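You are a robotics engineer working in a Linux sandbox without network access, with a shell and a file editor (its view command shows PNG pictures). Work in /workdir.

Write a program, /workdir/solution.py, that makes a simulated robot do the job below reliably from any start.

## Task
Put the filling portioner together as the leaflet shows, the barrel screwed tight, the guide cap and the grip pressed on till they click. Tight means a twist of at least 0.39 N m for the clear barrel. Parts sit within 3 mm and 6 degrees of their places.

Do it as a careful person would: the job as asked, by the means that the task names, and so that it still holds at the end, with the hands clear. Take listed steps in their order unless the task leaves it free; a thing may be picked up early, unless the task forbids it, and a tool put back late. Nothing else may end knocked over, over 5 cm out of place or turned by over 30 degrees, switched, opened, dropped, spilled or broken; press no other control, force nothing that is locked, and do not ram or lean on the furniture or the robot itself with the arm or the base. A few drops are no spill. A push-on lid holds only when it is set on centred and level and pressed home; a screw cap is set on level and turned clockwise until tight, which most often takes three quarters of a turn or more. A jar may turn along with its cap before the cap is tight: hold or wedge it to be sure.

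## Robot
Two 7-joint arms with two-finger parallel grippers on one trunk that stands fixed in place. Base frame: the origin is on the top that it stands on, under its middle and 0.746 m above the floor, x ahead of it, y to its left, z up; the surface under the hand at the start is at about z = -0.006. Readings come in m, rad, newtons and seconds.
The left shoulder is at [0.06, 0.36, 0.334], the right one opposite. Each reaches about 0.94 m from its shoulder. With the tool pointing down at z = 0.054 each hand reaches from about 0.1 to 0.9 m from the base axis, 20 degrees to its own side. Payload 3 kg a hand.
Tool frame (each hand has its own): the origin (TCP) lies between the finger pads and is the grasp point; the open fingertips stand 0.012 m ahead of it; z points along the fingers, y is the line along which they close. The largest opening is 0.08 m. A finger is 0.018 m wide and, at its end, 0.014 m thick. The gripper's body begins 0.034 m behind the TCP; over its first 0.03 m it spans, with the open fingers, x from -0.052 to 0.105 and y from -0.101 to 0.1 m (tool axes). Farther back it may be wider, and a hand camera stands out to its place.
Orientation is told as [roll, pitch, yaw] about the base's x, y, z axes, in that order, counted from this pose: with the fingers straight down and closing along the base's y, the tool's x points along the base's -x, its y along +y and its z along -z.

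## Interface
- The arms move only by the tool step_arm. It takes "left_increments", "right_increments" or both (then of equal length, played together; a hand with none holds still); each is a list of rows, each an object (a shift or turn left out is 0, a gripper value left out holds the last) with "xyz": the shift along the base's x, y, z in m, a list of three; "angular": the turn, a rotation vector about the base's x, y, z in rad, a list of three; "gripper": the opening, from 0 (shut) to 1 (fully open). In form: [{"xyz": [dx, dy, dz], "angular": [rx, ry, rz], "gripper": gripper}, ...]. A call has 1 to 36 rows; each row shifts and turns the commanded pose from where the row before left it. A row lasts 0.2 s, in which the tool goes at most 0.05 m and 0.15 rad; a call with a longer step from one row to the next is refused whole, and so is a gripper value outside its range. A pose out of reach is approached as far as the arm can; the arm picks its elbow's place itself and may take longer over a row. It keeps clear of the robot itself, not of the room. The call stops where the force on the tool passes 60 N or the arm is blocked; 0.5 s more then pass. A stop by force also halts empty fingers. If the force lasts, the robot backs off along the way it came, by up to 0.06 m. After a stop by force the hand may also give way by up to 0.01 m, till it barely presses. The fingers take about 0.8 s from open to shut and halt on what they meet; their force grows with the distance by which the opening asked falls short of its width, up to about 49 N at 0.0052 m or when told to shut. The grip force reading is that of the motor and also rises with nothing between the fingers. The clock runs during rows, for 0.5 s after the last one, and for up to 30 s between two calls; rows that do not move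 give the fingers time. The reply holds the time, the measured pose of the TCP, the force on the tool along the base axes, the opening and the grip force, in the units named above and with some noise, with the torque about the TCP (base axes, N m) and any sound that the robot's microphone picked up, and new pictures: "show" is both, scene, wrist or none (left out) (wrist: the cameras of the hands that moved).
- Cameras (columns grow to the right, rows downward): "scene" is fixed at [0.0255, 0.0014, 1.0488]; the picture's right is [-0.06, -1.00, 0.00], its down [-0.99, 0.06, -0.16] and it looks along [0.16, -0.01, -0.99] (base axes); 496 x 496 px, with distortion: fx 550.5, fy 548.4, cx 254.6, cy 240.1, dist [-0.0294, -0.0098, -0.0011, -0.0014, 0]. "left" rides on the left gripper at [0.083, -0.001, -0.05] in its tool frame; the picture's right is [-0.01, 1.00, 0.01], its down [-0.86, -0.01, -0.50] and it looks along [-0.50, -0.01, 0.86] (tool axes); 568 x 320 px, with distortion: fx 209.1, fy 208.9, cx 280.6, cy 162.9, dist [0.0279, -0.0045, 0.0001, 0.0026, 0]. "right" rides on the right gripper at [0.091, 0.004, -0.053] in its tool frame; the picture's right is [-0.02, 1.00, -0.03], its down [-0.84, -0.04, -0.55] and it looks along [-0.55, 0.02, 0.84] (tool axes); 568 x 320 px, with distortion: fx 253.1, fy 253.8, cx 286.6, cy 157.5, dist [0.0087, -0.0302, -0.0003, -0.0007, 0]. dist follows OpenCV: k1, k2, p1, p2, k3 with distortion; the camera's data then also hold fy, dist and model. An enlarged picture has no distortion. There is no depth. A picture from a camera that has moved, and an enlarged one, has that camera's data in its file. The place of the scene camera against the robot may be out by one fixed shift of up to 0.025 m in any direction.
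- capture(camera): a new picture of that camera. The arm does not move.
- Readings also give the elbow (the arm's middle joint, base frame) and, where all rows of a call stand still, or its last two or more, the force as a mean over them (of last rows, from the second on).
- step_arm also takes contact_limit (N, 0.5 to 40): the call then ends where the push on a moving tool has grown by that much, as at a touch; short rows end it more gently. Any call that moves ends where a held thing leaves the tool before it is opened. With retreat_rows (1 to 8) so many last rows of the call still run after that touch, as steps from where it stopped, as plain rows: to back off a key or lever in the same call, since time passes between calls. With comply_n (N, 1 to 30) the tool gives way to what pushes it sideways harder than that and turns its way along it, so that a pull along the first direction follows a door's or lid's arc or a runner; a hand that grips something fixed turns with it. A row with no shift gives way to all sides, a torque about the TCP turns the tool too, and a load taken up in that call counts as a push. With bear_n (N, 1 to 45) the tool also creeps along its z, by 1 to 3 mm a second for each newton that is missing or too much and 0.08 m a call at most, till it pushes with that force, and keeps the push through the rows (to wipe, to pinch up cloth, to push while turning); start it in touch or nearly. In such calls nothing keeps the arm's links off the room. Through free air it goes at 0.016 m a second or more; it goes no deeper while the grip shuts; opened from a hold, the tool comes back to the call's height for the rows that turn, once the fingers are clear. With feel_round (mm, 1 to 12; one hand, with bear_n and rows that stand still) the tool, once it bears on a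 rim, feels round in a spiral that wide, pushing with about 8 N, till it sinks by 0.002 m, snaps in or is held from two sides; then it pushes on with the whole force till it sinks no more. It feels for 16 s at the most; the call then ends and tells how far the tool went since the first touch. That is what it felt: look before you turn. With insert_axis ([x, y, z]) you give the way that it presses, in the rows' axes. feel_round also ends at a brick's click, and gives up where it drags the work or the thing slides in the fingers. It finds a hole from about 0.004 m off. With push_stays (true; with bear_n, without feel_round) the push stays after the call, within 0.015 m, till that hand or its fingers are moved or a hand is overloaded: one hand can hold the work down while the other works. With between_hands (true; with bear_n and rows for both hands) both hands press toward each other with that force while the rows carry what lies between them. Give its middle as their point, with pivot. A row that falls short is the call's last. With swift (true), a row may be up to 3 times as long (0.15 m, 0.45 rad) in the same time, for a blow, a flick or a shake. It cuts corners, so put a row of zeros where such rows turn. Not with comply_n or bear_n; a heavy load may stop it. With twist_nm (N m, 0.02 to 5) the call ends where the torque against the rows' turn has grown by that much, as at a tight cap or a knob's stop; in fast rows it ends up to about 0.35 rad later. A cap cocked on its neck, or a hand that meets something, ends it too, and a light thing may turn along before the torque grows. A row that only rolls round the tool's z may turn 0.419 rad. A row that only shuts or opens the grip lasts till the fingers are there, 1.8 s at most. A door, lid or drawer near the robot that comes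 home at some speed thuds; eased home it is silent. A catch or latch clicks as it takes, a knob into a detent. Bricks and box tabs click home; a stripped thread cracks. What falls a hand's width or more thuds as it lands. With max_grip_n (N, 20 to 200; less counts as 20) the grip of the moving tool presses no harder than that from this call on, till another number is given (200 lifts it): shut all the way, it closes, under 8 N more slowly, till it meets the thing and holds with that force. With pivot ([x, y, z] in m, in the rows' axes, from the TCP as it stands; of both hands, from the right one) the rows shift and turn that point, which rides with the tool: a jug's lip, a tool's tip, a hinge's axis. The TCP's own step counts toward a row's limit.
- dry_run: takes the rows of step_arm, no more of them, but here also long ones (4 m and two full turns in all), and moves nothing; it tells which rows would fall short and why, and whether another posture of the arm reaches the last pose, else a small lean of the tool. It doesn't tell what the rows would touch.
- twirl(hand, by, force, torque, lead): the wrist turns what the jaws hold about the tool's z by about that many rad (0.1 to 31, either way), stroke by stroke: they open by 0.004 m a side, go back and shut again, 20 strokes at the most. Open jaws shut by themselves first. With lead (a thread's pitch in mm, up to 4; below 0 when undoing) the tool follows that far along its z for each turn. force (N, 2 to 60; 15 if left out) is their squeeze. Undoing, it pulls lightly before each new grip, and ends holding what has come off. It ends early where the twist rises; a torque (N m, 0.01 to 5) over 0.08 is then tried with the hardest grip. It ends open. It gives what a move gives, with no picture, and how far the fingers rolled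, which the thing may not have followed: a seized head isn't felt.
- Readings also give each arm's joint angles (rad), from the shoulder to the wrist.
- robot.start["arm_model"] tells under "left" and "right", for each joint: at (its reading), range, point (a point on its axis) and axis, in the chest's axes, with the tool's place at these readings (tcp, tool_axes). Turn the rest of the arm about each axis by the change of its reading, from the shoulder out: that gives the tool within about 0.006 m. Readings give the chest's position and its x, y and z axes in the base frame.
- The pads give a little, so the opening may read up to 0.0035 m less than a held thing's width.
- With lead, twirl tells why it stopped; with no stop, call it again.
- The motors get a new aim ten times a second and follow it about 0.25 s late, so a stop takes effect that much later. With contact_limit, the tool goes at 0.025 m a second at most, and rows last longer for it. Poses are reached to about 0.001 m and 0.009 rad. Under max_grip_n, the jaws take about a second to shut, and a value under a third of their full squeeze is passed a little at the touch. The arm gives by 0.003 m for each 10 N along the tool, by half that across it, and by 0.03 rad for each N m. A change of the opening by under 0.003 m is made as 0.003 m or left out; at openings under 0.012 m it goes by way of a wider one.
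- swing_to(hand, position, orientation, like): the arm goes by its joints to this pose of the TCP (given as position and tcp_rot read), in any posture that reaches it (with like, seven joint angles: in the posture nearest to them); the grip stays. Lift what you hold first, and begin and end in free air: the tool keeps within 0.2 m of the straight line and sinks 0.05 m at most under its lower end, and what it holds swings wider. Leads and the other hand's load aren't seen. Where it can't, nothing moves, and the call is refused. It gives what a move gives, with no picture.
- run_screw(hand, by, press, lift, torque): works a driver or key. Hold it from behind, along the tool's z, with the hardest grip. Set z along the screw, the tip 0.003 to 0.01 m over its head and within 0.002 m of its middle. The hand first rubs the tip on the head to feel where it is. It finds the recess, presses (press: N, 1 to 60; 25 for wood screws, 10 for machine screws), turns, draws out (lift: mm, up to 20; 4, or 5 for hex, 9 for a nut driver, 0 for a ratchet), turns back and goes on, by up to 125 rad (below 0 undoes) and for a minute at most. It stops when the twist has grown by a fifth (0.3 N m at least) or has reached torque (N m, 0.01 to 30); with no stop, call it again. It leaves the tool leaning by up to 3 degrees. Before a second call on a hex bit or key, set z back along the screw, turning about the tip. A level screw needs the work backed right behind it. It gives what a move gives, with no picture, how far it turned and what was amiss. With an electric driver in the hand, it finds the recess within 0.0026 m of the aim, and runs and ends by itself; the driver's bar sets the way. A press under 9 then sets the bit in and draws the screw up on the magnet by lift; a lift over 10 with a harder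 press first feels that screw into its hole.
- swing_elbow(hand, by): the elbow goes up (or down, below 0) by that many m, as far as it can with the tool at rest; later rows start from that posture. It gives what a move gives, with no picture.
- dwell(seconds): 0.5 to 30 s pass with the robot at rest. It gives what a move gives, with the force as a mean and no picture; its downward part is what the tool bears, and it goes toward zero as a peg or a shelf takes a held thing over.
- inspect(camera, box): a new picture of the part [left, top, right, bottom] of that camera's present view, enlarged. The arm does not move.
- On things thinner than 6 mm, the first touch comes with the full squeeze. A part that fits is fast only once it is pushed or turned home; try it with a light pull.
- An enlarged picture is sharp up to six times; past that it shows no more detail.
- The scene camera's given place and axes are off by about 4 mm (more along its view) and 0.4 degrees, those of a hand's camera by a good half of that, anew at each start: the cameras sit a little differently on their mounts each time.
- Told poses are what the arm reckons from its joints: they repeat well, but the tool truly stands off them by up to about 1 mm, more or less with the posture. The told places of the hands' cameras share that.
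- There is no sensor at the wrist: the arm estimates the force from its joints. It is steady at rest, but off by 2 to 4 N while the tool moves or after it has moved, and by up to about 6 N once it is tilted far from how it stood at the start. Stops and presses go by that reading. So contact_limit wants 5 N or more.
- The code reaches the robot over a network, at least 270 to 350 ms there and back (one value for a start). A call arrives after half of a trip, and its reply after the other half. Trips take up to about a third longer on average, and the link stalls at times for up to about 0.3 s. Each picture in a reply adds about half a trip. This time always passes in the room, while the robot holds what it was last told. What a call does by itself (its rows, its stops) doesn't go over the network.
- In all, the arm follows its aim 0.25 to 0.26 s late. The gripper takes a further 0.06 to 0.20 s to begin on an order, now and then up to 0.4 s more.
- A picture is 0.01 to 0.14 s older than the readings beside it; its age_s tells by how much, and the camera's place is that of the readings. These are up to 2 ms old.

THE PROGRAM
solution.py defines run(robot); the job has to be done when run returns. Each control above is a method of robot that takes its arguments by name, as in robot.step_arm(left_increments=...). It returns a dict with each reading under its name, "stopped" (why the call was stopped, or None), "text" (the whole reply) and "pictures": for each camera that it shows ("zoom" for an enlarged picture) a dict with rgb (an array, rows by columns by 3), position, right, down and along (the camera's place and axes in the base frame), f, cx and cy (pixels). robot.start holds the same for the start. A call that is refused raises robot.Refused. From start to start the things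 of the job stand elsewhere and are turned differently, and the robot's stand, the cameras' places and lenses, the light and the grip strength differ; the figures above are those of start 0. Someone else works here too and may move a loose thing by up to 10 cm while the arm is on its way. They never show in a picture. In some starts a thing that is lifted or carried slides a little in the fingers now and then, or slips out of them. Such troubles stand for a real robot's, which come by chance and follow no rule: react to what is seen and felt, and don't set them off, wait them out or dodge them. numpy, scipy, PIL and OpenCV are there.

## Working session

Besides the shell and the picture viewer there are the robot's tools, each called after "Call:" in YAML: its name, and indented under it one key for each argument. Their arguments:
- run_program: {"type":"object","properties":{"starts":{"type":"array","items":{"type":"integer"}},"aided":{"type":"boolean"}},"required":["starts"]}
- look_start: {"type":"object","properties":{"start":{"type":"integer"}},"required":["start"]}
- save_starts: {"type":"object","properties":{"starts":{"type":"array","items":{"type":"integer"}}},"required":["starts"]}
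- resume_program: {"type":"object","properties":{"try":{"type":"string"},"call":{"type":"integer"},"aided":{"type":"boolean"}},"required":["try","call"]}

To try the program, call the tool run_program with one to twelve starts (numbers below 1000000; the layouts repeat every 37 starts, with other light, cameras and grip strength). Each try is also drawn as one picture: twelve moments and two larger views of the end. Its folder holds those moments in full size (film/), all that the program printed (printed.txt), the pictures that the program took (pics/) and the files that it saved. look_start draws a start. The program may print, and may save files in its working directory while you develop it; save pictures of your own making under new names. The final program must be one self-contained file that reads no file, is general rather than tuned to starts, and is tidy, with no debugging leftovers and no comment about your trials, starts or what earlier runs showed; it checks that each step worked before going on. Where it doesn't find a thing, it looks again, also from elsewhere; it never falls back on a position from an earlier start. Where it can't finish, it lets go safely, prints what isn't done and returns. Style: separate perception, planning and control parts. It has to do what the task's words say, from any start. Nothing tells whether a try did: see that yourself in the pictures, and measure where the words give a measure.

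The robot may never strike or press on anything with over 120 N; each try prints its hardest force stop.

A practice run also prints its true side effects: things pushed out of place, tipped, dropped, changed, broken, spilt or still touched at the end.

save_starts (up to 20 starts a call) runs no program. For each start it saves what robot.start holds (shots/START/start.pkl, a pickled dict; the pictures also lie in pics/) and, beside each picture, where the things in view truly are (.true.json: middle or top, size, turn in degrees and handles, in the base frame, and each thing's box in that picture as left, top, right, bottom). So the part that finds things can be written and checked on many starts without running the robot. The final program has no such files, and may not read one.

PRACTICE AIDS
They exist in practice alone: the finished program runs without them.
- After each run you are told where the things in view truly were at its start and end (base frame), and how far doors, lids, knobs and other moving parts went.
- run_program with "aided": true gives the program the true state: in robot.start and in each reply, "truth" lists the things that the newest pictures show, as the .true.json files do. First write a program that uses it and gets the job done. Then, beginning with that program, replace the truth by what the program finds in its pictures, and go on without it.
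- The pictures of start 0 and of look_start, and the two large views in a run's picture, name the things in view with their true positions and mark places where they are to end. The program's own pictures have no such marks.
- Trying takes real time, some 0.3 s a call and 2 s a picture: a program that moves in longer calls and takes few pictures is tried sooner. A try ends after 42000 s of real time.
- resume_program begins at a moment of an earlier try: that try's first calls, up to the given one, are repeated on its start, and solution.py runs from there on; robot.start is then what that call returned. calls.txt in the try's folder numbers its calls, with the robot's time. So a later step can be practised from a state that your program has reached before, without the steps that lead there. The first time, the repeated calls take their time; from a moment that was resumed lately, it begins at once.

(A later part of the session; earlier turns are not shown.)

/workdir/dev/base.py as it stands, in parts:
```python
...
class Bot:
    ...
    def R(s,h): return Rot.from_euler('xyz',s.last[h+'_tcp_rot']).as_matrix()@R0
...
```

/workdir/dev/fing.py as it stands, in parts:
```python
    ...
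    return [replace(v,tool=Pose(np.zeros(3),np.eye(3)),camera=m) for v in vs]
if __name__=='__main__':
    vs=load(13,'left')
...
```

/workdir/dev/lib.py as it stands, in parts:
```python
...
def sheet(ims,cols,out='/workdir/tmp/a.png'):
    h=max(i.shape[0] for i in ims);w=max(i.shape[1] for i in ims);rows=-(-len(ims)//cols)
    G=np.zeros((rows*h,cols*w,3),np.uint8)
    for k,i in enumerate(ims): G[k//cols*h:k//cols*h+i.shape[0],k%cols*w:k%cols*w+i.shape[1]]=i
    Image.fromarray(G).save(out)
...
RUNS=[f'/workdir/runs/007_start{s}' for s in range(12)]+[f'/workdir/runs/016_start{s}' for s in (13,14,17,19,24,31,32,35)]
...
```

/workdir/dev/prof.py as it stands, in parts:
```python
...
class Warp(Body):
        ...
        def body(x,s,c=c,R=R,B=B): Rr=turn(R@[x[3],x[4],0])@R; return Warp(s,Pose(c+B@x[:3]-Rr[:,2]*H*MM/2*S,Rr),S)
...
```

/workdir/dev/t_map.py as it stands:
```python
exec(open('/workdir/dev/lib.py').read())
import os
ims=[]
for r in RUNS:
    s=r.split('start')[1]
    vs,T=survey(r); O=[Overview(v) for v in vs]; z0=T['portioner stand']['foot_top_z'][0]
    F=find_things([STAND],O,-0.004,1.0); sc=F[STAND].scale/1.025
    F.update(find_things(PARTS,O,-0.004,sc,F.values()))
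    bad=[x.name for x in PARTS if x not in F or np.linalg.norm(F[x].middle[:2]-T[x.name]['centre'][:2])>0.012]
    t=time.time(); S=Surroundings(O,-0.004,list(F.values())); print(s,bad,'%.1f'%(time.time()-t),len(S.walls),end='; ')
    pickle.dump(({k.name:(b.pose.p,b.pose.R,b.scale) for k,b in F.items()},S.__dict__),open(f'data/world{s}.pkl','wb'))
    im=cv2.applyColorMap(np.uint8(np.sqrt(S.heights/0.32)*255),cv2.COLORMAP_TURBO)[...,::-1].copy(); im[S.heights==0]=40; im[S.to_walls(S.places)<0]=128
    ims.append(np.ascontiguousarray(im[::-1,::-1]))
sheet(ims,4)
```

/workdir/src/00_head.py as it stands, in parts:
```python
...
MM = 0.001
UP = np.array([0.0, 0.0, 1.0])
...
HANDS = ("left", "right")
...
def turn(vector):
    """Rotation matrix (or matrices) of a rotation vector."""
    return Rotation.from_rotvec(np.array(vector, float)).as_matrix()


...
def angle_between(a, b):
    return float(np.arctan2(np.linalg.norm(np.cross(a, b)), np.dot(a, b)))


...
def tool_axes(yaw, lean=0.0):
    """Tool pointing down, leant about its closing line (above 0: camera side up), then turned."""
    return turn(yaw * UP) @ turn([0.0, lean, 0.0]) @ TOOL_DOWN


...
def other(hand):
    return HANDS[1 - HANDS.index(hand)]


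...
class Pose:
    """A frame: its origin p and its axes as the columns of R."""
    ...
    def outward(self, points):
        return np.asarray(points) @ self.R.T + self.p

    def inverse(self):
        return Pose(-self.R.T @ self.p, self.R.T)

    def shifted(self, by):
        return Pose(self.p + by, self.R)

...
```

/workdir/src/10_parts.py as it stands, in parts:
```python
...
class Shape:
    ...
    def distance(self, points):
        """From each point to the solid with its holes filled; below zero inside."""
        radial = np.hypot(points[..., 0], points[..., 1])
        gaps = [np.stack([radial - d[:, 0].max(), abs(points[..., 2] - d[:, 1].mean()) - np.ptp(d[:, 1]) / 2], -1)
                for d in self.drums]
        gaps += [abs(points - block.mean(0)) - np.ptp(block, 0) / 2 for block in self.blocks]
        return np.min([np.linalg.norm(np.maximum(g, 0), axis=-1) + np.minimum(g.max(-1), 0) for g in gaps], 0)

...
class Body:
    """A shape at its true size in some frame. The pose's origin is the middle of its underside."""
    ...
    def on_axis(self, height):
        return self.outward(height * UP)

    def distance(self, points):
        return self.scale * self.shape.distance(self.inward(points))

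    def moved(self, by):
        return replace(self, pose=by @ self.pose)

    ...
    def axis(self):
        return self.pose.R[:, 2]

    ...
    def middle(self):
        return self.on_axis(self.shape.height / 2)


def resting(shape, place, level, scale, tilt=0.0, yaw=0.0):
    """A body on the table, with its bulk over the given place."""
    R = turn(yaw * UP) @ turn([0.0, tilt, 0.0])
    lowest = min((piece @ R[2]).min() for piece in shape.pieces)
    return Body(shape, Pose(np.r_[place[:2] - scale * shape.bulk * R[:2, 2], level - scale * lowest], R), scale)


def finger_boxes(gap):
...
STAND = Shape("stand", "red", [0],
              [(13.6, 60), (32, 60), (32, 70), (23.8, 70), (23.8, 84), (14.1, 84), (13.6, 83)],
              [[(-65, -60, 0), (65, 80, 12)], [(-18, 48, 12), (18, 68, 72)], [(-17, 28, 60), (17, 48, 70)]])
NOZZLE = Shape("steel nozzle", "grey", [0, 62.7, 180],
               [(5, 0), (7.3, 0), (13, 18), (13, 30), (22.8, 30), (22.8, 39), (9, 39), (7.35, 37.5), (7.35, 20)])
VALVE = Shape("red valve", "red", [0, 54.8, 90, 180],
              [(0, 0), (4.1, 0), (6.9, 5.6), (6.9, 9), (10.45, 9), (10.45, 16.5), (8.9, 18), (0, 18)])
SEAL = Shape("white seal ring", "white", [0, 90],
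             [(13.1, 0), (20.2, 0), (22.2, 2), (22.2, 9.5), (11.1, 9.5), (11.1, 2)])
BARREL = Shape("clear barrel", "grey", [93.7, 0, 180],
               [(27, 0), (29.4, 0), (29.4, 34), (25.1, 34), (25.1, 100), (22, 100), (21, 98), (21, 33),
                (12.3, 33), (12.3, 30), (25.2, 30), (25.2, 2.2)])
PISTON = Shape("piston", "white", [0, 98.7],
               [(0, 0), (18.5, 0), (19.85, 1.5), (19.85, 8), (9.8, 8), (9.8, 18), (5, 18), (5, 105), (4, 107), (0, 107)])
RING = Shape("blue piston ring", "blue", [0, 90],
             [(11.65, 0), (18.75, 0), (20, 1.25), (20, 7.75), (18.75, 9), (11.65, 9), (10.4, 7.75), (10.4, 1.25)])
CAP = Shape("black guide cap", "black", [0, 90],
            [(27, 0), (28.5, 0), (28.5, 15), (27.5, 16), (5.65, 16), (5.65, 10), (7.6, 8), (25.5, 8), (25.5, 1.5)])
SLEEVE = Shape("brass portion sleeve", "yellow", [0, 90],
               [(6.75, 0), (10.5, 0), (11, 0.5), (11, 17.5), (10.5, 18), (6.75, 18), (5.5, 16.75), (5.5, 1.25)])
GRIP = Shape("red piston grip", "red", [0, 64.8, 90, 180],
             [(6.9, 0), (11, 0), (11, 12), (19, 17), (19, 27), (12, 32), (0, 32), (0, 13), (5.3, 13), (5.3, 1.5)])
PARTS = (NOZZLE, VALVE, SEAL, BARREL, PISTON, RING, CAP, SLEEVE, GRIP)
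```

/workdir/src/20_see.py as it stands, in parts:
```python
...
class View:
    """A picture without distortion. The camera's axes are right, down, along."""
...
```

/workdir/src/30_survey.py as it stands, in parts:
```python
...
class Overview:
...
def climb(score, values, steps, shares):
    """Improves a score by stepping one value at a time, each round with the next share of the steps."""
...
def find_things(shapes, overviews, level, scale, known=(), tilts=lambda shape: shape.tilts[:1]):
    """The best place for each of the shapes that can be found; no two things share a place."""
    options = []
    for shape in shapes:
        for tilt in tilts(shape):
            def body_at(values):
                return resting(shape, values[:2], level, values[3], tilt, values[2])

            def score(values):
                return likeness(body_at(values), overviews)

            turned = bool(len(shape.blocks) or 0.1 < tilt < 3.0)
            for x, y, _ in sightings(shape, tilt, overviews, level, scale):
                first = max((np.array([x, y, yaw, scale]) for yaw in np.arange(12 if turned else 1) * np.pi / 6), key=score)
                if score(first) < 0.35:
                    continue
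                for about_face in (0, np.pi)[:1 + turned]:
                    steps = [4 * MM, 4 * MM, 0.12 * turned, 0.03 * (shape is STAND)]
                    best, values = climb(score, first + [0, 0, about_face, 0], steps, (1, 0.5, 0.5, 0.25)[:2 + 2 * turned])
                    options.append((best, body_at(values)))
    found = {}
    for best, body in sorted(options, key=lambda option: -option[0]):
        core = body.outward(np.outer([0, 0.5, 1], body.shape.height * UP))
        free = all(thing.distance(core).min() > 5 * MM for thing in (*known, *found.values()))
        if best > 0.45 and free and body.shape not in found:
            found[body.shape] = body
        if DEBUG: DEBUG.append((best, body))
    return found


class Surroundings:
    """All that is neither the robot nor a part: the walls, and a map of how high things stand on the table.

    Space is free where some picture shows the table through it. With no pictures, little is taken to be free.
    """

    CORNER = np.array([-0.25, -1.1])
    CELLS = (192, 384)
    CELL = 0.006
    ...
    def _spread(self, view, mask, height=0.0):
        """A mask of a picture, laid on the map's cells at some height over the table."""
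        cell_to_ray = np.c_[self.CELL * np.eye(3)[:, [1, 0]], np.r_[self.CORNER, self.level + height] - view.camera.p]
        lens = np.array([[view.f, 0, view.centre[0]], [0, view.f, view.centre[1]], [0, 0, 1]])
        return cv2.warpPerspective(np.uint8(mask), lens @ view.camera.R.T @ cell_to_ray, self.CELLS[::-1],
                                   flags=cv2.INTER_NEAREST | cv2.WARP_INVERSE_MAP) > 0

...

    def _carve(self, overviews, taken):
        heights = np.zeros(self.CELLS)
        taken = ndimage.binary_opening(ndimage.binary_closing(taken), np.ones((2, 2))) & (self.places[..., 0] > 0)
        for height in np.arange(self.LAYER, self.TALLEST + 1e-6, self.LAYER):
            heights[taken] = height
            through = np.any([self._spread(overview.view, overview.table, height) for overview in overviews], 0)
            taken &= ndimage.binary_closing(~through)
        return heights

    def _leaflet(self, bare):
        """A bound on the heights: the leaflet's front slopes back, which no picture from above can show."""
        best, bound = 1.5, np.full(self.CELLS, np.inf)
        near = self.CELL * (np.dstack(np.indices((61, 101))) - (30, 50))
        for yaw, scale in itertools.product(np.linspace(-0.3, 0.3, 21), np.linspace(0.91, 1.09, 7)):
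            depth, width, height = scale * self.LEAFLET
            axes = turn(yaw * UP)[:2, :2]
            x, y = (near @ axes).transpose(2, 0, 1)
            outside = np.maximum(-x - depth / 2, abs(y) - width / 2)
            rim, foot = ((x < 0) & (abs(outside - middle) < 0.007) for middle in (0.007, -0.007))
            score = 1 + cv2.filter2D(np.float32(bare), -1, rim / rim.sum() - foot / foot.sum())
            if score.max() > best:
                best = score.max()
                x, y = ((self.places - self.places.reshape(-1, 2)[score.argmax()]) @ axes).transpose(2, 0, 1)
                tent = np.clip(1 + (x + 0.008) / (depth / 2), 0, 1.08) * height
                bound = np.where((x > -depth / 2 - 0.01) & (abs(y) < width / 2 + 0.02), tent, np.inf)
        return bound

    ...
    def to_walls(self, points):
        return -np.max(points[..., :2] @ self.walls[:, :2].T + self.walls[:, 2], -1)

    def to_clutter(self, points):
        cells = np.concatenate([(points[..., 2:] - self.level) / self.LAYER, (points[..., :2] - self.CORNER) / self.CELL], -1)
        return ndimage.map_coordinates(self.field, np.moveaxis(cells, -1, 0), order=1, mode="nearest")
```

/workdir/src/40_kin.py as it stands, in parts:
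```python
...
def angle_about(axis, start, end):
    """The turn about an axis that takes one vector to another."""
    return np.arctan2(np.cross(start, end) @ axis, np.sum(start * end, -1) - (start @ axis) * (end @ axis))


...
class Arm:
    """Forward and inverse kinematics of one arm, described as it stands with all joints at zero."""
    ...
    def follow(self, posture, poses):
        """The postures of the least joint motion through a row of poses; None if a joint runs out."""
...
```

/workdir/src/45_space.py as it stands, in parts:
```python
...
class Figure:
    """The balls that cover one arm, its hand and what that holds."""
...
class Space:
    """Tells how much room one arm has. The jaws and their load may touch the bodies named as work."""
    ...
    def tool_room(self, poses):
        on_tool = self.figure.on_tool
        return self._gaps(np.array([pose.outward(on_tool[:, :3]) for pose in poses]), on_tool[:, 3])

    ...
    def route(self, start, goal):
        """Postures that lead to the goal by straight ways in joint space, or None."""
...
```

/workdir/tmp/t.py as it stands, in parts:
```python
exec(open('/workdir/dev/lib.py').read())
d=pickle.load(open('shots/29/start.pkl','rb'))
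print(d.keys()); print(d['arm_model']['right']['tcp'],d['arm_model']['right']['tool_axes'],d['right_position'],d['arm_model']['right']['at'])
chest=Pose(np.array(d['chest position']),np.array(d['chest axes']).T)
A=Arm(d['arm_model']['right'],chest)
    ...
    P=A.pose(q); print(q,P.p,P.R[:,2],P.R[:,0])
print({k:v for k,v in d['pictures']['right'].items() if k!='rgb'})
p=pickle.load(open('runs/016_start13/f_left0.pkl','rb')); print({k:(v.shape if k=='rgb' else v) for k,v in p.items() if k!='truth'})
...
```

```bash
cd /workdir && cat >> src/10_parts.py <<'E'

@dataclass(frozen=True)
class Step:
    """One step of the leaflet, with lengths at the nominal size.

    seat: the part's underside over the stand's. radius: where the part is held. tip: how low the fingers reach on it.
    """
    shape: Shape
    seat: float
    radius: float
    tip: float
    squeeze: float = 200.0


STEPS = (Step(NOZZLE, 54 * MM, 22.8 * MM, 31.5 * MM),
         Step(VALVE, 84 * MM, 10.45 * MM, 10.5 * MM, squeeze=20.0),
         Step(SEAL, 93 * MM, 22.2 * MM, 1.8 * MM, squeeze=20.0),
         Step(BARREL, 72.5 * MM, 25.1 * MM, 70 * MM),
         Step(PISTON, 106 * MM, 5 * MM, 82 * MM),
         Step(RING, 114 * MM, 20 * MM, 3.5 * MM, squeeze=20.0),
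         Step(CAP, 164.5 * MM, 28.5 * MM, 7.5 * MM),
         Step(SLEEVE, 180.5 * MM, 11 * MM, 3 * MM),
         Step(GRIP, 200 * MM, 19 * MM, 13 * MM))

E
cat > src/50_plan.py <<'E'

# ======================================================================================
# Planning: grasps and transfers
# ======================================================================================

@dataclass(frozen=True)
class Station:
    """A straight approach: tool poses from the touch outward, and the posture at the outermost."""
    hand: str
    poses: list
    posture: np.ndarray
    cost: float


@dataclass(frozen=True)
class Transfer:
    """One pick and one place with the same hand, which takes a body to the target."""
    pick: Station
    place: Station
    target: Body
    cost: float


def opening(step, scale):
    """The gap between the fingers as they come down round a part."""
    return min(2 * step.radius * scale + 16 * MM, 0.08)


def finger_reach(R):
    """How far the fingertips stand below the TCP."""
    return 9 * MM * abs(R[2, 0]) - 12 * MM * R[2, 2]


def grasp_pose(step, body, level, R):
    """The tool pose with these axes that holds a body, whether that stands or lies."""
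    p = body.pose.p + body.axis * (step.tip * body.scale + finger_reach(body.pose.R.T @ R))
    return Pose(p + UP * max(0.0, level + 1.5 * MM + finger_reach(R) - p[2]), R)


class Planner:
    """Chooses hands, grasps and postures. The arm that doesn't work is taken to be parked."""

    YAWS = np.arange(24) * np.pi / 12
    LEANS = (0.0, 0.2, -0.2, 0.4, -0.4, 0.6)
    LYING_LEANS = (0.8, -0.45, 0.6, -0.3, 0.4, -0.15, 0.2, 0.0)

    def __init__(self, arms, mounts):
        self.arms, self.mounts = arms, mounts
        self.failures = []

    def space(self, world, hand, gap, load=None, work=(), without=None, other_posture=PARKED):
        other_arm = Figure(self.arms[other(hand)], self.mounts[other(hand)], 0.08).standing(other_posture)
        bodies = [body for body in world.bodies if body.shape is not without and not any(body is w for w in work)]
        return Space(Figure(self.arms[hand], self.mounts[hand], gap, load), other_arm, world.surroundings, bodies, work)

    def shun(self, station):
        """Makes approaches like this one dearer, so that another is tried."""
        self.failures.append(station)

    def _shunning(self, hand, pose):
        return sum(1.5 * np.exp(np.trace(failed.poses[0].R.T @ pose.R) - 3) for failed in self.failures
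                   if failed.hand == hand and np.linalg.norm(failed.poses[0].p - pose.p) < 0.015)

    @staticmethod
    def _strain(arm, postures):
        slack = arm.slack(postures)
        return 10 * np.sum(np.maximum(0, 0.35 - slack) ** 2, 1) + abs(postures) @ [0.1, 0, 0.5, 0, 0.3, 0, 0.02]

    def _cost(self, space, postures):
        to_table, to_rest = space.room(postures)
        free = (np.minimum(to_table, to_rest) > 0) & (space.arm.slack(postures).min(1) > 0.08)
        return np.where(free, self._strain(space.arm, postures) + 2.5 * np.maximum(0, 1 - to_rest / 0.035) ** 2, np.inf)

    def station(self, hand, space, approaches):
        """The cheapest of some approaches that the arm can follow freely, or None."""
        room = np.minimum(*space.tool_room([pose for poses in approaches for pose in poses]))
        options = []
        for poses in itertools.compress(approaches, room.reshape(len(approaches), -1).min(1) > 0):
            postures = space.arm.postures(poses[0], 0.05)
            ranks = np.argsort(self._strain(space.arm, postures))
            options += [(poses, postures[ranks[k * k]]) for k in range(8) if k * k < len(ranks)]
        if not options:
            return None
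        extra = np.array([self._shunning(hand, poses[0]) for poses, _ in options])
        costs = self._cost(space, np.array([posture for _, posture in options])) + extra
        best = Station(hand, None, None, np.inf)
        for k in np.argsort(costs)[:25]:
            if costs[k] + 0.1 >= best.cost:
                break
            poses, posture = options[k]
            path = space.arm.follow(posture, poses)
            if path is not None and (cost := self._cost(space, path).max() + extra[k]) < best.cost:
                best = Station(hand, poses, path[-1], cost)
        return best if best.poses else None

    def posture_for(self, world, hand, poses, gap=0.08):
        """A free posture for the cheapest of some tool poses, or None."""
        station = self.station(hand, self.space(world, hand, gap), [[pose] for pose in poses])
        return None if station is None else station.posture

    @staticmethod
    def _from_above(pose, rise):
        """An approach straight down, begun a little aside if the load would hide what is under it."""
        aside = -0.08 * max(pose.R[2, 0], 0.0) * np.cross(UP, pose.R[:, 1]) * (pose.R[2, 2] < -0.8)
        return [pose.shifted(h * UP) for h in np.linspace(0, rise, 3)] + [pose.shifted((rise + 0.06) * UP + aside)]

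    def _pick(self, world, hand, step, body, axes):
        space = self.space(world, hand, opening(step, body.scale), work=[body], without=step.shape)
        touches = [grasp_pose(step, body, world.surroundings.level, R) for R in axes]
        return self.station(hand, space, [[pose.shifted(-back * pose.R[:, 2]) for back in (0, 0.035, 0.07, 0.105)]
                                          for pose in touches])

    def _place(self, world, hand, step, load, target, seated):
        work = world.stack if seated else []
        space = self.space(world, hand, opening(step, load.scale), load, work, without=step.shape)
        rise = max([body.top - target.pose.p[2] for body in work] + [0.0]) + 12 * MM
        touches = [target.pose @ Pose(np.zeros(3), turn(yaw * UP)) @ load.pose.inverse() for yaw in self.YAWS]
        if not target.upright:
            roll = angle_about(target.axis, touches[0].R[:, 1], np.cross(UP, target.axis))
            touches = [target.pose @ Pose(np.zeros(3), turn(a * UP)) @ load.pose.inverse() for a in (roll, roll + np.pi)]
        return self.station(hand, space, [self._from_above(pose, rise) for pose in touches])

    def _grasps(self, body):
        """Groups of tool axes; within a group they differ only by a turn about the body's axis."""
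        if body.upright:
            return [[tool_axes(yaw, lean) for yaw in self.YAWS] for lean in self.LEANS]
        if body.axis[2] < -0.98:
            return [[tool_axes(yaw, lean) for yaw in self.YAWS] for lean in self.LYING_LEANS]
        yaw = np.arctan2(body.axis[1], body.axis[0])
        return [[tool_axes(yaw + flip, lean)] for lean in self.LYING_LEANS for flip in (0, np.pi)]

    def transfers(self, world, step, body, targets, seated=False):
        """For each target that one pick and one place can bring the body to: the cheapest way."""
        groups, picks = self._grasps(body), {}
        for target in targets:
            best = Transfer(None, None, target, np.inf)
            for (k, axes), hand in itertools.product(enumerate(groups), HANDS):
                slant = abs(angle_between(-axes[0][:, 2], body.axis) - angle_between(target.axis, UP))
                penalty = slant * (2.5 if seated else 0.5)
                if slant > (0.65 if seated else 1.7) or penalty + 0.2 > best.cost:
                    continue
                if (k, hand) not in picks:
                    picks[k, hand] = self._pick(world, hand, step, body, axes)
                pick = picks[k, hand]
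                if pick and pick.cost + penalty < best.cost:
                    place = self._place(world, hand, step, body.moved(pick.poses[0].inverse()), target, seated)
                    if place and (cost := pick.cost + place.cost + penalty) < best.cost:
                        best = Transfer(pick, place, target, cost)
            if best.pick:
                yield best

    @staticmethod
    def _free_spots(world, shape):
        """Some bare places on the table with room round them, the handiest first."""
        surroundings = world.surroundings
        places = surroundings.places[::3, ::3][ndimage.binary_erosion(surroundings.on_table, iterations=12)[::3, ::3]]
        points = np.c_[places, np.full(len(places), surroundings.level)]
        room = np.min([body.distance(points) for body in world.bodies if body.shape is not shape]
                      + [surroundings.to_clutter(points)], 0)
        merit = np.where(room > 0.06, np.minimum(room, 0.1) - 0.15 * np.linalg.norm(places - [0.33, 0.0], axis=1), -np.inf)
        spots = []
        while len(spots) < 8 and np.isfinite(merit.max()):
            spots.append(places[merit.argmax()])
            merit[np.linalg.norm(places - spots[-1], axis=1) < 0.1] = -np.inf
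        return spots

    def next_transfer(self, world, step, body, stops=2):
        """The first move on a part's way to its seat, with stops on the table to stand it up or to change hands."""
        direct = next(self.transfers(world, step, body, [world.seat(step)], seated=True), None)
        if direct or not stops:
            return direct
        spots, level = self._free_spots(world, step.shape), world.surroundings.level + MM
        standing = [resting(step.shape, spot, level, body.scale) for spot in spots]
        lying = [resting(step.shape, spot, level, body.scale, tilt, yaw) for spot in spots[:3] for yaw in self.YAWS[::4]
                 for tilt in step.shape.tilts if 0.1 < tilt < 3.0 and not body.upright]
        for targets in (standing, lying)[:stops]:
            for transfer in sorted(itertools.islice(self.transfers(world, step, body, targets), 8), key=lambda t: t.cost):
                if self.next_transfer(world, step, transfer.target, 0 if transfer.target.upright else 1):
                    return transfer
        return None

    def screwing(self, world, step):
        """The station with the longest free stroke round the barrel; its first pose is the stroke's end."""
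        for stroke in (2.4, 1.6, 1.0, 0.5):
            approaches = []
            for yaw in self.YAWS:
                turns = [grasp_pose(step, world.stack[-1], -np.inf, tool_axes(yaw - a)) for a in np.linspace(stroke, 0, 9)]
                approaches.append(turns + self._from_above(turns[-1], 0.045)[1:])
            if station := self._on_stack(world, opening(step, world.scale), approaches):
                return station, stroke
        return None, 0.0

    def pressing(self, world, gap):
        """The station from which the fingertips press on top of the stack."""
        top = world.stack[-1].on_axis(world.stack[-1].shape.height)
        for lean in self.LEANS:
            axes = [tool_axes(yaw, lean) for yaw in self.YAWS]
            touches = [Pose(top - R @ [-9 * MM * np.sign(lean), 0, 12 * MM], R) for R in axes]
            if station := self._on_stack(world, gap, [self._from_above(pose, 0.045) for pose in touches]):
                return station
        return None

    def _on_stack(self, world, gap, approaches):
        stations = [self.station(hand, self.space(world, hand, gap, work=world.stack), approaches) for hand in HANDS]
        return min(filter(None, stations), key=lambda station: station.cost, default=None)

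E
python3 - <<'E'
s=open('/workdir/src/10_parts.py').read()
s=s.replace('''        return self.on_axis(self.shape.height / 2)
''','''        return self.on_axis(self.shape.height / 2)

    @property
    def top(self):
        return self.on_axis(self.shape.height)[2]

    @property
    def upright(self):
        return self.axis[2] > 0.98
''')
open('/workdir/src/10_parts.py','w').write(s)
E
cat > src/38_world.py <<'E'

class World:
    """What is known of the table: the loose parts, the stand with what is on it, and all else."""

    def __init__(self):
        self.surroundings = Surroundings()
        self.loose = {}
        self.stack = []
        self.scale = 1.0

    @property
    def bodies(self):
        return [*self.stack, *self.loose.values()]

    def seat(self, step):
        stand = self.stack[0]
        return Body(step.shape, Pose(stand.on_axis(step.seat), np.eye(3)), stand.scale)

E
cat > dev/t_plan.py <<'E'
exec(open('/workdir/dev/lib.py').read())
SH={s.name:s for s in (STAND,*PARTS)}
def load(s):
    B,S=pickle.load(open(f'data/world{s}.pkl','rb')); w=World(); w.surroundings.__dict__.update(S)
    w.loose={SH[n]:Body(SH[n],Pose(p,R),sc) for n,(p,R,sc) in B.items()}; w.scale=w.loose[CAP].scale
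    w.stack=[replace(w.loose.pop(STAND),scale=w.scale)]
    d=pickle.load(open(f'shots/{s}/start.pkl','rb')); chest=Pose(np.array(d['chest position']),np.array(d['chest axes']).T)
    A={h:Arm(d['arm_model'][h],chest) for h in HANDS}
    M={h:A[h].pose(d['arm_model'][h]['at']).inverse()@View.of(d['pictures'][h]).camera for h in HANDS}
    return w,Planner(A,M)
def lean(st): return np.arcsin(st.poses[0].R[2,0])
if __name__=='__main__':
  for s in sys.argv[1:] or [r.split('start')[1] for r in RUNS]:
    w,P=load(s); t0=time.time(); out=[]; tr=0
    for step in STEPS:
        o=step.shape.name.split()[-1][:3]+':'
        for k in range(4):
            b=w.loose[step.shape]; T=P.next_transfer(w,step,b)
            if T is None: o+='NONE'+str(b.middle[:2]); break
            h=T.pick.hand
            t1=time.time()
            r1=P.space(w,h,0.08).route(PARKED,T.pick.posture)
            r2=P.space(w,h,0.05,b.moved(T.pick.poses[0].inverse()),without=step.shape).route(T.pick.posture,T.place.posture)
            tr+=time.time()-t1
            o+=h[0].upper()+('%.1f,%.1f'%(lean(T.pick),lean(T.place)) if abs(lean(T.pick))+abs(lean(T.place))>0.01 else '')+('(%.1f)'%T.cost if T.cost>1 else '')
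            o+=''.join('!NOROUTE' if r is None else '+'*(len(r)-1) for r in (r1,r2))
            w.loose[step.shape]=T.target
            if T.target.pose.p[2]>0.04: break
        del w.loose[step.shape]; w.stack.append(w.seat(step))
        if step.shape is BARREL:
            st,stroke=P.screwing(w,step); o+=' scr%.1f'%stroke+('(%.1f)'%st.cost if st else '')
        if step.shape in (CAP,GRIP) and P.pressing(w,0.016) is None: o+=' NOPRESS'
        out.append(o)
    print(s,'%.0fs/%.0f'%(time.time()-t0,tr),*out,flush=True)
E
python3 dev/t_plan.py
```

```text
0 23s/1 noz:L-0.4,-0.4(1.7) val:R+ rin:L+ bar:R0.2,0.2(1.5)+R-0.1,1.5(2.4)!NOROUTEL scr2.4(0.4) pis:R0.4,0.4(1.5) rin:NONE[ 0.116 -0.166] cap:L sle:L-0.4,-0.4(1.8)++ gri:R+
1 25s/0 noz:R val:R rin:L0.4,0.4(2.0) bar:L(2.1)+R0.8,-0.8(1.5)L scr2.4(0.5) pis:R rin:NONE[ 0.196 -0.04 ] cap:R sle:R+ gri:L0.4,0.4(1.8)
2 16s/0 noz:R+ val:R-0.4,-0.4(3.7)+ rin:L0.4,0.4(1.2) bar:NONE[0.446 0.194] scr2.4(0.6) pis:R+ rin:NONE[ 0.44  -0.212] cap:R(1.4)+ sle:L gri:R(2.4)++
3 17s/0 noz:R(1.5) val:L-0.2,-0.2(3.1)+ rin:R(1.1)++ bar:NONE[0.345 0.286] scr2.4(1.2) pis:R+ rin:NONE[ 0.235 -0.254] cap:R0.2,0.2(1.7) sle:R++ gri:R(1.2)+
4 18s/0 noz:L val:R-0.2,-0.2(1.3) rin:L++ bar:L0.6,-1.0(1.8)++L scr2.4(0.4) pis:R+ rin:NONE[0.08  0.077] cap:R(1.1) sle:R gri:R+
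5 25s/1 noz:L0.4,0.4(1.5) val:L-0.2,-0.2(1.6) rin:L bar:L-0.3,-0.3(2.4)L-0.3,1.3(1.7)+++L scr2.4(0.6) pis:L rin:NONE[ 0.118 -0.144] cap:L(1.2) sle:R(1.7)!NOROUTE!NOROUTE gri:L
6 5s/0 noz:L0.2,0.2(2.4) val:L-0.2,-0.2(2.9) rin:L-0.2,-0.2(1.4)+ bar:NONE[0.473 0.558] scr2.4(2.1) pis:L-0.2,-0.2(1.2) rin:NONE[0.098 0.483] cap:L0.4,0.4(1.7) sle:L0.4,0.4(1.4) gri:L0.4,0.4(1.4)
7 21s/3 noz:R(1.6)+ val:R rin:L-0.4,-0.4(1.8) bar:L0.2,0.2(1.4)+++L0.0,1.5(3.2)++R scr2.4(0.7) pis:L0.6,0.6(3.3)++!NOROUTE rin:NONE[ 0.26  -0.069] cap:R-0.2,-0.2(2.0) sle:R0.2,0.2(1.6)+ gri:R-0.2,-0.2(2.2)!NOROUTE!NOROUTE
8 17s/2 noz:R0.4,0.4(3.2) val:L rin:R0.2,0.2(1.1) bar:R0.0,1.5(2.6)+++L scr2.4(0.6) pis:L-0.4,-0.4(1.5) rin:NONE[ 0.055 -0.52 ] cap:L(2.1)++ sle:L0.2,0.2(1.2) gri:L-0.4,-0.4(2.2)!NOROUTE!NOROUTE
9 3s/0 noz:L val:L rin:L bar:NONE[0.226 0.132] scr2.4(0.4) pis:L rin:L0.6,0.6(6.1)+ cap:R0.4,0.4(2.6)+ sle:L-0.2,-0.2(1.1)+ gri:R-0.2,-0.2(3.5)+
10 19s/0 noz:R+ val:R-0.2,-0.2+ rin:R-0.2,-0.2+ bar:L0.0,1.5(5.4)+R+ scr2.4(0.4) pis:L rin:NONE[ 0.126 -0.078] cap:R(2.0)+ sle:R0.2,0.2 gri:L
11 8s/1 noz:L(1.9)+ val:L rin:L bar:R-0.3,-0.3(2.0)+R0.0,1.5(2.9)++L+ scr2.4(0.6) pis:L rin:L0.6,0.6(4.4)+ cap:L(1.0) sle:L+ gri:L(1.2)++
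13 22s/2 noz:R0.4,0.4(2.4)+ val:L(1.2)+ rin:L++ bar:R0.2,0.2(1.4)L-0.1,1.5(1.9)++L scr2.4(0.7) pis:L rin:NONE[-0.044 -0.136] cap:L-0.2,-0.2(2.2)!NOROUTE++ sle:L-0.2,-0.2(3.4)+ gri:L
14 25s/1 noz:L val:R rin:R bar:L-0.3,-0.3(2.1)++L-0.3,1.3(1.8)L-0.2,-0.2(1.1) scr2.4(0.5) pis:R-0.4,-0.4(2.6)++ rin:NONE[0.12  0.111] cap:L(1.1)+ sle:L-0.4,-0.4(3.1)++ gri:R+
17 12s/1 noz:R val:L rin:L++ bar:R-0.5,-0.5(3.4)++R0.6,-1.0(2.1)++L+ scr2.4(0.6) pis:L++ rin:NONE[ 0.047 -0.249] cap:R(1.4) sle:R-0.2,-0.2(1.0)+ gri:L
19 16s/1 noz:R0.4,0.4(4.1)!NOROUTE+ val:L0.2,0.2(1.0) rin:L-0.2,-0.2(3.5)+ bar:NONE[0.355 0.229] scr2.4(1.0) pis:L-0.2,-0.2 rin:NONE[ 0.57 -0.32] cap:L(1.2) sle:R0.2,0.2 gri:L
24 10s/1 noz:R-0.4,-0.4(2.7) val:L-0.2,-0.2(2.7) rin:L+ bar:L-0.2,1.5(3.1)+++R(1.7)+ scr2.4(0.6) pis:R!NOROUTE!NOROUTE rin:NONE[-0.001 -0.083] cap:L sle:R++ gri:L+
31 20s/1 noz:L0.2,0.2(1.0) val:R rin:L+++ bar:L0.8,-0.8(1.5)+++R scr2.4(0.5) pis:R rin:NONE[0.161 0.131] cap:L0.2,0.2(1.5) sle:R gri:R-0.2,-0.2(1.4)++
32 20s/1 noz:L val:R+ rin:NONE[0.173 0.355] bar:R-0.3,-0.3(2.2)++L0.0,1.5(2.6)++R+ scr2.4(0.7) pis:L-0.2,-0.2(1.1) rin:NONE[ 0.071 -0.24 ] cap:L(1.4) sle:L++ gri:L-0.2,-0.2(1.1)
35 22s/1 noz:L(1.0) val:L(1.2) rin:L-0.2,-0.2(2.3)++ bar:L-0.5,-0.5(3.5)+R0.0,1.5(2.8)!NOROUTE!NOROUTEL scr2.4(0.8) pis:L rin:NONE[ 0.308 -0.119] cap:L0.2,0.2(1.9) sle:L-0.2,-0.2(1.2) gri:L-0.2,-0.2(1.5)
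```

```bash
cd /workdir && cat > dev/t_show.py <<'E'
__name__='x'; exec(open('/workdir/dev/t_plan.py').read())
ims=[]
for s in sys.argv[1:]:
    w,P=load(s); S=w.surroundings
    im=cv2.applyColorMap(np.uint8(np.sqrt(S.heights/0.32)*255),cv2.COLORMAP_TURBO)[...,::-1].copy(); im[S.heights==0]=40; im[(S.heights==0)&S.on_table]=(30,70,50); im[S.to_walls(S.places)<0]=128
    im=cv2.resize(im,None,fx=2,fy=2,interpolation=cv2.INTER_NEAREST)
    for b in w.bodies:
        for pc in b.shape.pieces: cv2.fillConvexPoly(im,cv2.convexHull(np.int32((b.outward(pc)[:,:2]-S.CORNER)[:,::-1]/S.CELL*2+1)),(255,255,255))
    im=np.ascontiguousarray(im[::-1,::-1][20:340,90:-20]); cv2.putText(im,s,(5,20),0,0.7,(255,255,0),2); ims.append(im)
sheet(ims,2)
E
python3 dev/t_show.py 0 2 3 5 7 9 19 32
```

```text
(no output)
```

View /workdir/tmp/a.png

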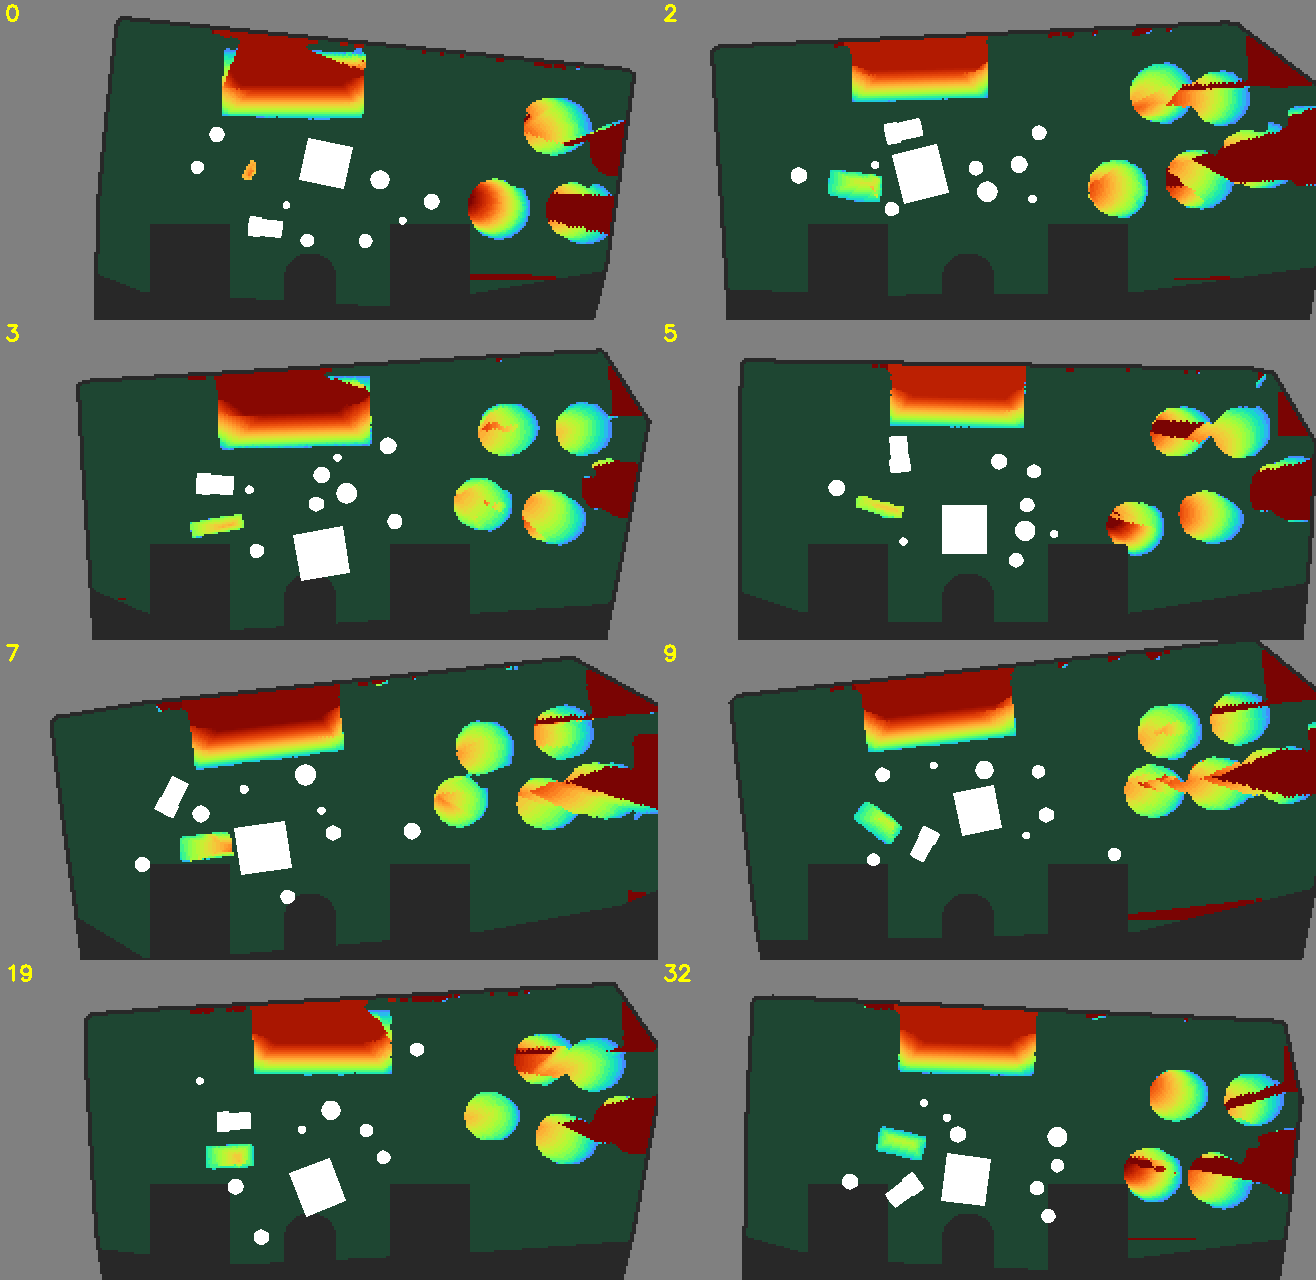

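```bash
cd /workdir && python3 - <<'E'
s=open('src/30_survey.py').read()
old=s[s.index("    def _carve("):s.index("    def _leaflet(")]
new='''    def _carve(self, overviews, taken):
        """Carving leaves a pointed roof on a flat top; on small things that roof is cut off."""
        heights = np.zeros(self.CELLS)
        taken = ndimage.binary_opening(ndimage.binary_closing(taken) & (self.places[..., 0] > 0.06), np.ones((3, 3)))
        things, count = ndimage.label(taken)
        for height in np.arange(self.LAYER, self.TALLEST + 1e-6, self.LAYER):
            heights[taken] = height
            through = np.any([self._spread(overview.view, overview.table, height) for overview in overviews], 0)
            taken &= ndimage.binary_closing(~through)
        for thing in (things == k + 1 for k in range(count)):
            if np.ptp(self.places[thing], axis=0).max() < 0.22:
                heights[thing] = np.percentile(heights[thing], 35)
        return heights

'''
s=s.replace(old,new)
old=s[s.index("    found = {}\n    for best, body in sorted("):s.index("class Surroundings")]
new='''    chosen = []
    while True:
        claims = {}
        for best, body in sorted(options, key=lambda option: -option[0]):
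            core = body.outward(np.outer([0, 0.5, 1], body.shape.height * UP))
            if best > 0.45 and all(t.shape is not body.shape and t.distance(core).min() > 5 * MM for t in (*known, *chosen)):
                claims.setdefault(body.shape, []).append((best, body))
        if not claims:
            return {body.shape: body for body in chosen}
        chosen.append(max(claims.values(), key=lambda c: 2 * c[0][0] - (c[1][0] if len(c) > 1 else 0.45))[0][1])


'''
s=s.replace(old,new)
s=s.replace('''                for about_face in (0, np.pi)[:1 + turned]:
                    steps = [4 * MM, 4 * MM, 0.12 * turned, 0.03 * (shape is STAND)]
                    best, values = climb(score, first + [0, 0, about_face, 0], steps, (1, 0.5, 0.5, 0.25)[:2 + 2 * turned])
                    options.append((best, body_at(values)))
''','''                steps = [4 * MM, 4 * MM, 0.12 * turned, 0.03 * (shape is STAND)]
                best, values = max((climb(score, first + [0, 0, about_face, 0], steps, (1, 0.5, 0.5, 0.25)[:2 + 2 * turned])
                                    for about_face in (0, np.pi)[:1 + turned]), key=lambda result: result[0])
                options.append((best, body_at(values)))
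''')
s=s.replace('''can be found; no two things share a place."""''','''can be found. The shape with the clearest claim chooses first."""''')
open('src/30_survey.py','w').write(s)
s=open('dev/t_map.py').read()
s=s.replace("len(S.walls),end='; ')","end=' ')\n    B=T['drying block']; print(B['size'],B.get('tilt'),'true h %.3f'%(B['foot_top_z'][1]-z0),'map %.3f'%S.heights[tuple(np.round((B['centre'][:2]-S.CORNER)/S.CELL).astype(int))], 'area %.4f'%((lambda L:(L==L[tuple(np.round((B['centre'][:2]-S.CORNER)/S.CELL).astype(int))]).sum())(ndimage.label(S.heights>0)[0])*36e-6))")
open('dev/t_map.py','w').write(s)
E
python3 dev/t_map.py
```

```text
0 [] 0.6 [0.133, 0.061, 0.032] 90 true h 0.133 map 0.150 area 0.0015
1 [] 0.6 [0.135, 0.062, 0.033] 0 true h 0.033 map 0.080 area 0.0070
2 [] 0.6 [0.149, 0.068, 0.036] 0 true h 0.036 map 0.050 area 0.0132
3 [] 0.6 [0.15, 0.068, 0.036] 90 true h 0.068 map 0.080 area 0.0073
4 [] 0.6 [0.138, 0.063, 0.034] 0 true h 0.033 map 0.060 area 0.0096
5 [] 0.5 [0.143, 0.065, 0.035] 90 true h 0.065 map 0.080 area 0.0057
6 [] 0.5 [0.135, 0.062, 0.033] 0 true h 0.033 map 0.040 area 0.0130
7 ['white seal ring', 'piston'] 0.6 [0.15, 0.069, 0.036] 0 true h 0.036 map 0.070 area 0.0116
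8 [] 0.5 [0.15, 0.068, 0.036] 0 true h 0.036 map 0.060 area 0.0114
9 [] 0.5 [0.131, 0.06, 0.032] 0 true h 0.032 map 0.050 area 0.0100
10 [] 0.6 [0.138, 0.063, 0.033] 0 true h 0.033 map 0.060 area 0.0102
11 [] 0.5 [0.132, 0.06, 0.032] 0 true h 0.032 map 0.060 area 0.0092
13 [] 0.5 [0.142, 0.065, 0.034] 0 true h 0.035 map 0.060 area 0.0090
14 [] 0.6 [0.14, 0.064, 0.034] 90 true h 0.064 map 0.090 area 0.0057
17 [] 0.7 [0.145, 0.066, 0.035] 0 true h 0.035 map 0.070 area 0.0111
19 [] 0.6 [0.136, 0.062, 0.033] 0 true h 0.033 map 0.060 area 0.0099
24 [] 0.5 [0.135, 0.062, 0.033] 0 true h 0.033 map 0.050 area 0.0109
31 [] 0.6 [0.137, 0.063, 0.033] 180 true h 0.033 map 0.050 area 0.0102
32 [] 0.6 [0.143, 0.065, 0.035] 0 true h 0.034 map 0.040 area 0.0107
35 [] 0.6 [0.143, 0.065, 0.035] 0 true h 0.035 map 0.050 area 0.0106
```

```bash
cd /workdir && cat > dev/t_self.py <<'E'
__name__='x'; exec(open('/workdir/dev/t_plan.py').read())
w,P=load(14); w=World(); w.surroundings.field[:]=1; w.surroundings.level=-0.1
sp=P.space(w,'right',0.08)
for p,yaw in [((.215,.33,.02),3.14),((.26,.33,.02),1.57),((.23,.33,.2),1.57),((.16,.24,.02),1.57),((.085,0,.02),3.14),((.07,0,.06),3.14),((.06,0,.1),3.14),((.04,0,.2),3.14),((.14,0,.02),0),((.12,0,.06),0),((.11,0,.1),0),((.09,0,.2),0),((.221,.321,.2),3.0)]:
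    print(p,yaw,sp.tool_room([Pose(np.array(p),tool_axes(yaw))])[1]*1000)
E
python3 dev/t_self.py; cat dev/e5.py dev/e6.py | head -70
```

```text
(0.215, 0.33, 0.02) 3.14 [9.339]
(0.26, 0.33, 0.02) 1.57 [6.558]
(0.23, 0.33, 0.2) 1.57 [0.792]
(0.16, 0.24, 0.02) 1.57 [-1.63]
(0.085, 0, 0.02) 3.14 [-5.236]
(0.07, 0, 0.06) 3.14 [-5.598]
(0.06, 0, 0.1) 3.14 [10.6]
(0.04, 0, 0.2) 3.14 [-6.436]
(0.14, 0, 0.02) 0 [-10.174]
(0.12, 0, 0.06) 0 [-17.287]
(0.11, 0, 0.1) 0 [1.055]
(0.09, 0, 0.2) 0 [-17.513]
(0.221, 0.321, 0.2) 3.0 [38.616]
def run(robot):
    import time
    b=Bot(robot); d=robot.start
    chest=Pose(np.array(d['chest position']),np.array(d['chest axes']).T)
    A={h:Arm(d['arm_model'][h],chest) for h in HANDS}
    def best(h,P):
        Q=A[h].postures(P,0.01); c=10*np.sum(np.maximum(0,0.35-A[h].slack(Q))**2,1)+0.5*abs(Q[:,2])+0.3*abs(Q[:,4])+0.1*abs(Q[:,0])
        return Q[c.argmin()]
    def go(h,P):
        q=best(h,P) if isinstance(P,Pose) else P
        P=A[h].pose(q); b.swing(h,P.p,P.R,q)
    up={k+'_increments':[{'xyz':[-0.01,0,(0.43-b.pos(k)[2])/5]}]*5 for k in HANDS}
    b.upd(robot.step_arm(**up))
    park=np.array([0,-0.5,0,2.1,0,1.54,0]); h='right'
    for k in HANDS: go(k,park)
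    def probe(tag,P0,P1,yaw0,yaw):
        P0=np.array(P0);P1=np.array(P1)
        rows=[{'xyz':(P0-b.pos(h)).tolist(),'angular':[0,0,yaw-yaw0]}]+[{'xyz':((P1-P0)/30).tolist()}]*30
        t=time.time(); r=robot.dry_run(right_increments=rows); log(tag,yaw,P0,P1,'%.1f'%(time.time()-t),r['text'][:700].replace('\n','|'))
    go(h,Pose(np.array([0.35,0.0,0.3]),tool_axes(1.5)))
    for lp in ([0,-0.5,0,2.1,0,1.54,0],[0.5,-0.6,0,1.8,0,1.54,0]):
        go('left',lp)
        for z in (0.02,0.1,0.2):
            for yaw in (3.14,1.57):
                probe('front',[0.36,0.33,z],[0.06,0.33,z],1.5,yaw)
            probe('side',[0.16,0.06,z],[0.16,0.36,z],1.5,1.57)
    for z in (0.02,0.06,0.1,0.2):
        probe('pole',[0.24,0,z],[-0.06,0,z],1.5,3.14)
        probe('polecam',[0.24,0,z],[-0.06,0,z],1.5,0)
def run(robot):
    b=Bot(robot); d=robot.start
    chest=Pose(np.array(d['chest position']),np.array(d['chest axes']).T)
    A={h:Arm(d['arm_model'][h],chest) for h in HANDS}
    mount={}
    for h in HANDS:
        p=d['pictures'][h]
        mount[h]=A[h].pose(d['arm_model'][h]['at']).inverse()@Pose(p['position'],np.c_[p['right'],p['down'],p['along']])
    def best(h,P):
        Q=A[h].postures(P,0.01); c=10*np.sum(np.maximum(0,0.35-A[h].slack(Q))**2,1)+0.5*abs(Q[:,2])+0.3*abs(Q[:,4])+0.1*abs(Q[:,0])
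        return Q[c.argmin()]
    def go(h,P):
        q=best(h,P) if isinstance(P,Pose) else P
        P=A[h].pose(q); b.swing(h,P.p,P.R,q)
    up={h+'_increments':[{'xyz':[-0.01,0,(0.43-b.pos(h)[2])/5]}]*5 for h in HANDS}
    b.upd(robot.step_arm(**up))
    park=np.array([0,-0.5,0,2.1,0,1.54,0])
    for h in HANDS: go(h,park)
    m=mount['left']; lean0=np.arctan2(-m.R[0,2],m.R[2,2])
    R=tool_axes(-1.57,lean0-1.45); X=np.array([0.33,-0.05,0.45])
    go('left',Pose(X-(R@m.R)[:,2]*0.27-R@m.p,R))
    for k,yaw in enumerate((0,-1.2,3.14)):
        go('right',Pose(np.array([0.33,-0.05,0.38]),tool_axes(yaw)))
        p=b.cap('left'); b.zoom('left',p,X,0.11,f'h{k}')
        pickle.dump((b.q('right'),b.q('left'),d['arm_model']),open(f'q{k}.pkl','wb'))
        b.cap('scene',f's{k}')
    go('right',park)
    R=tool_axes(-1.2,lean0-0.9); go('left',Pose(np.array([0.12,0.16,0.35])-R@m.p,R)) if 0 else None
    R=tool_axes(-2.4,lean0-1.0); go('left',Pose(np.array([0.3,0.16,0.33])-R@m.p,R)); b.cap('left','pole')
```

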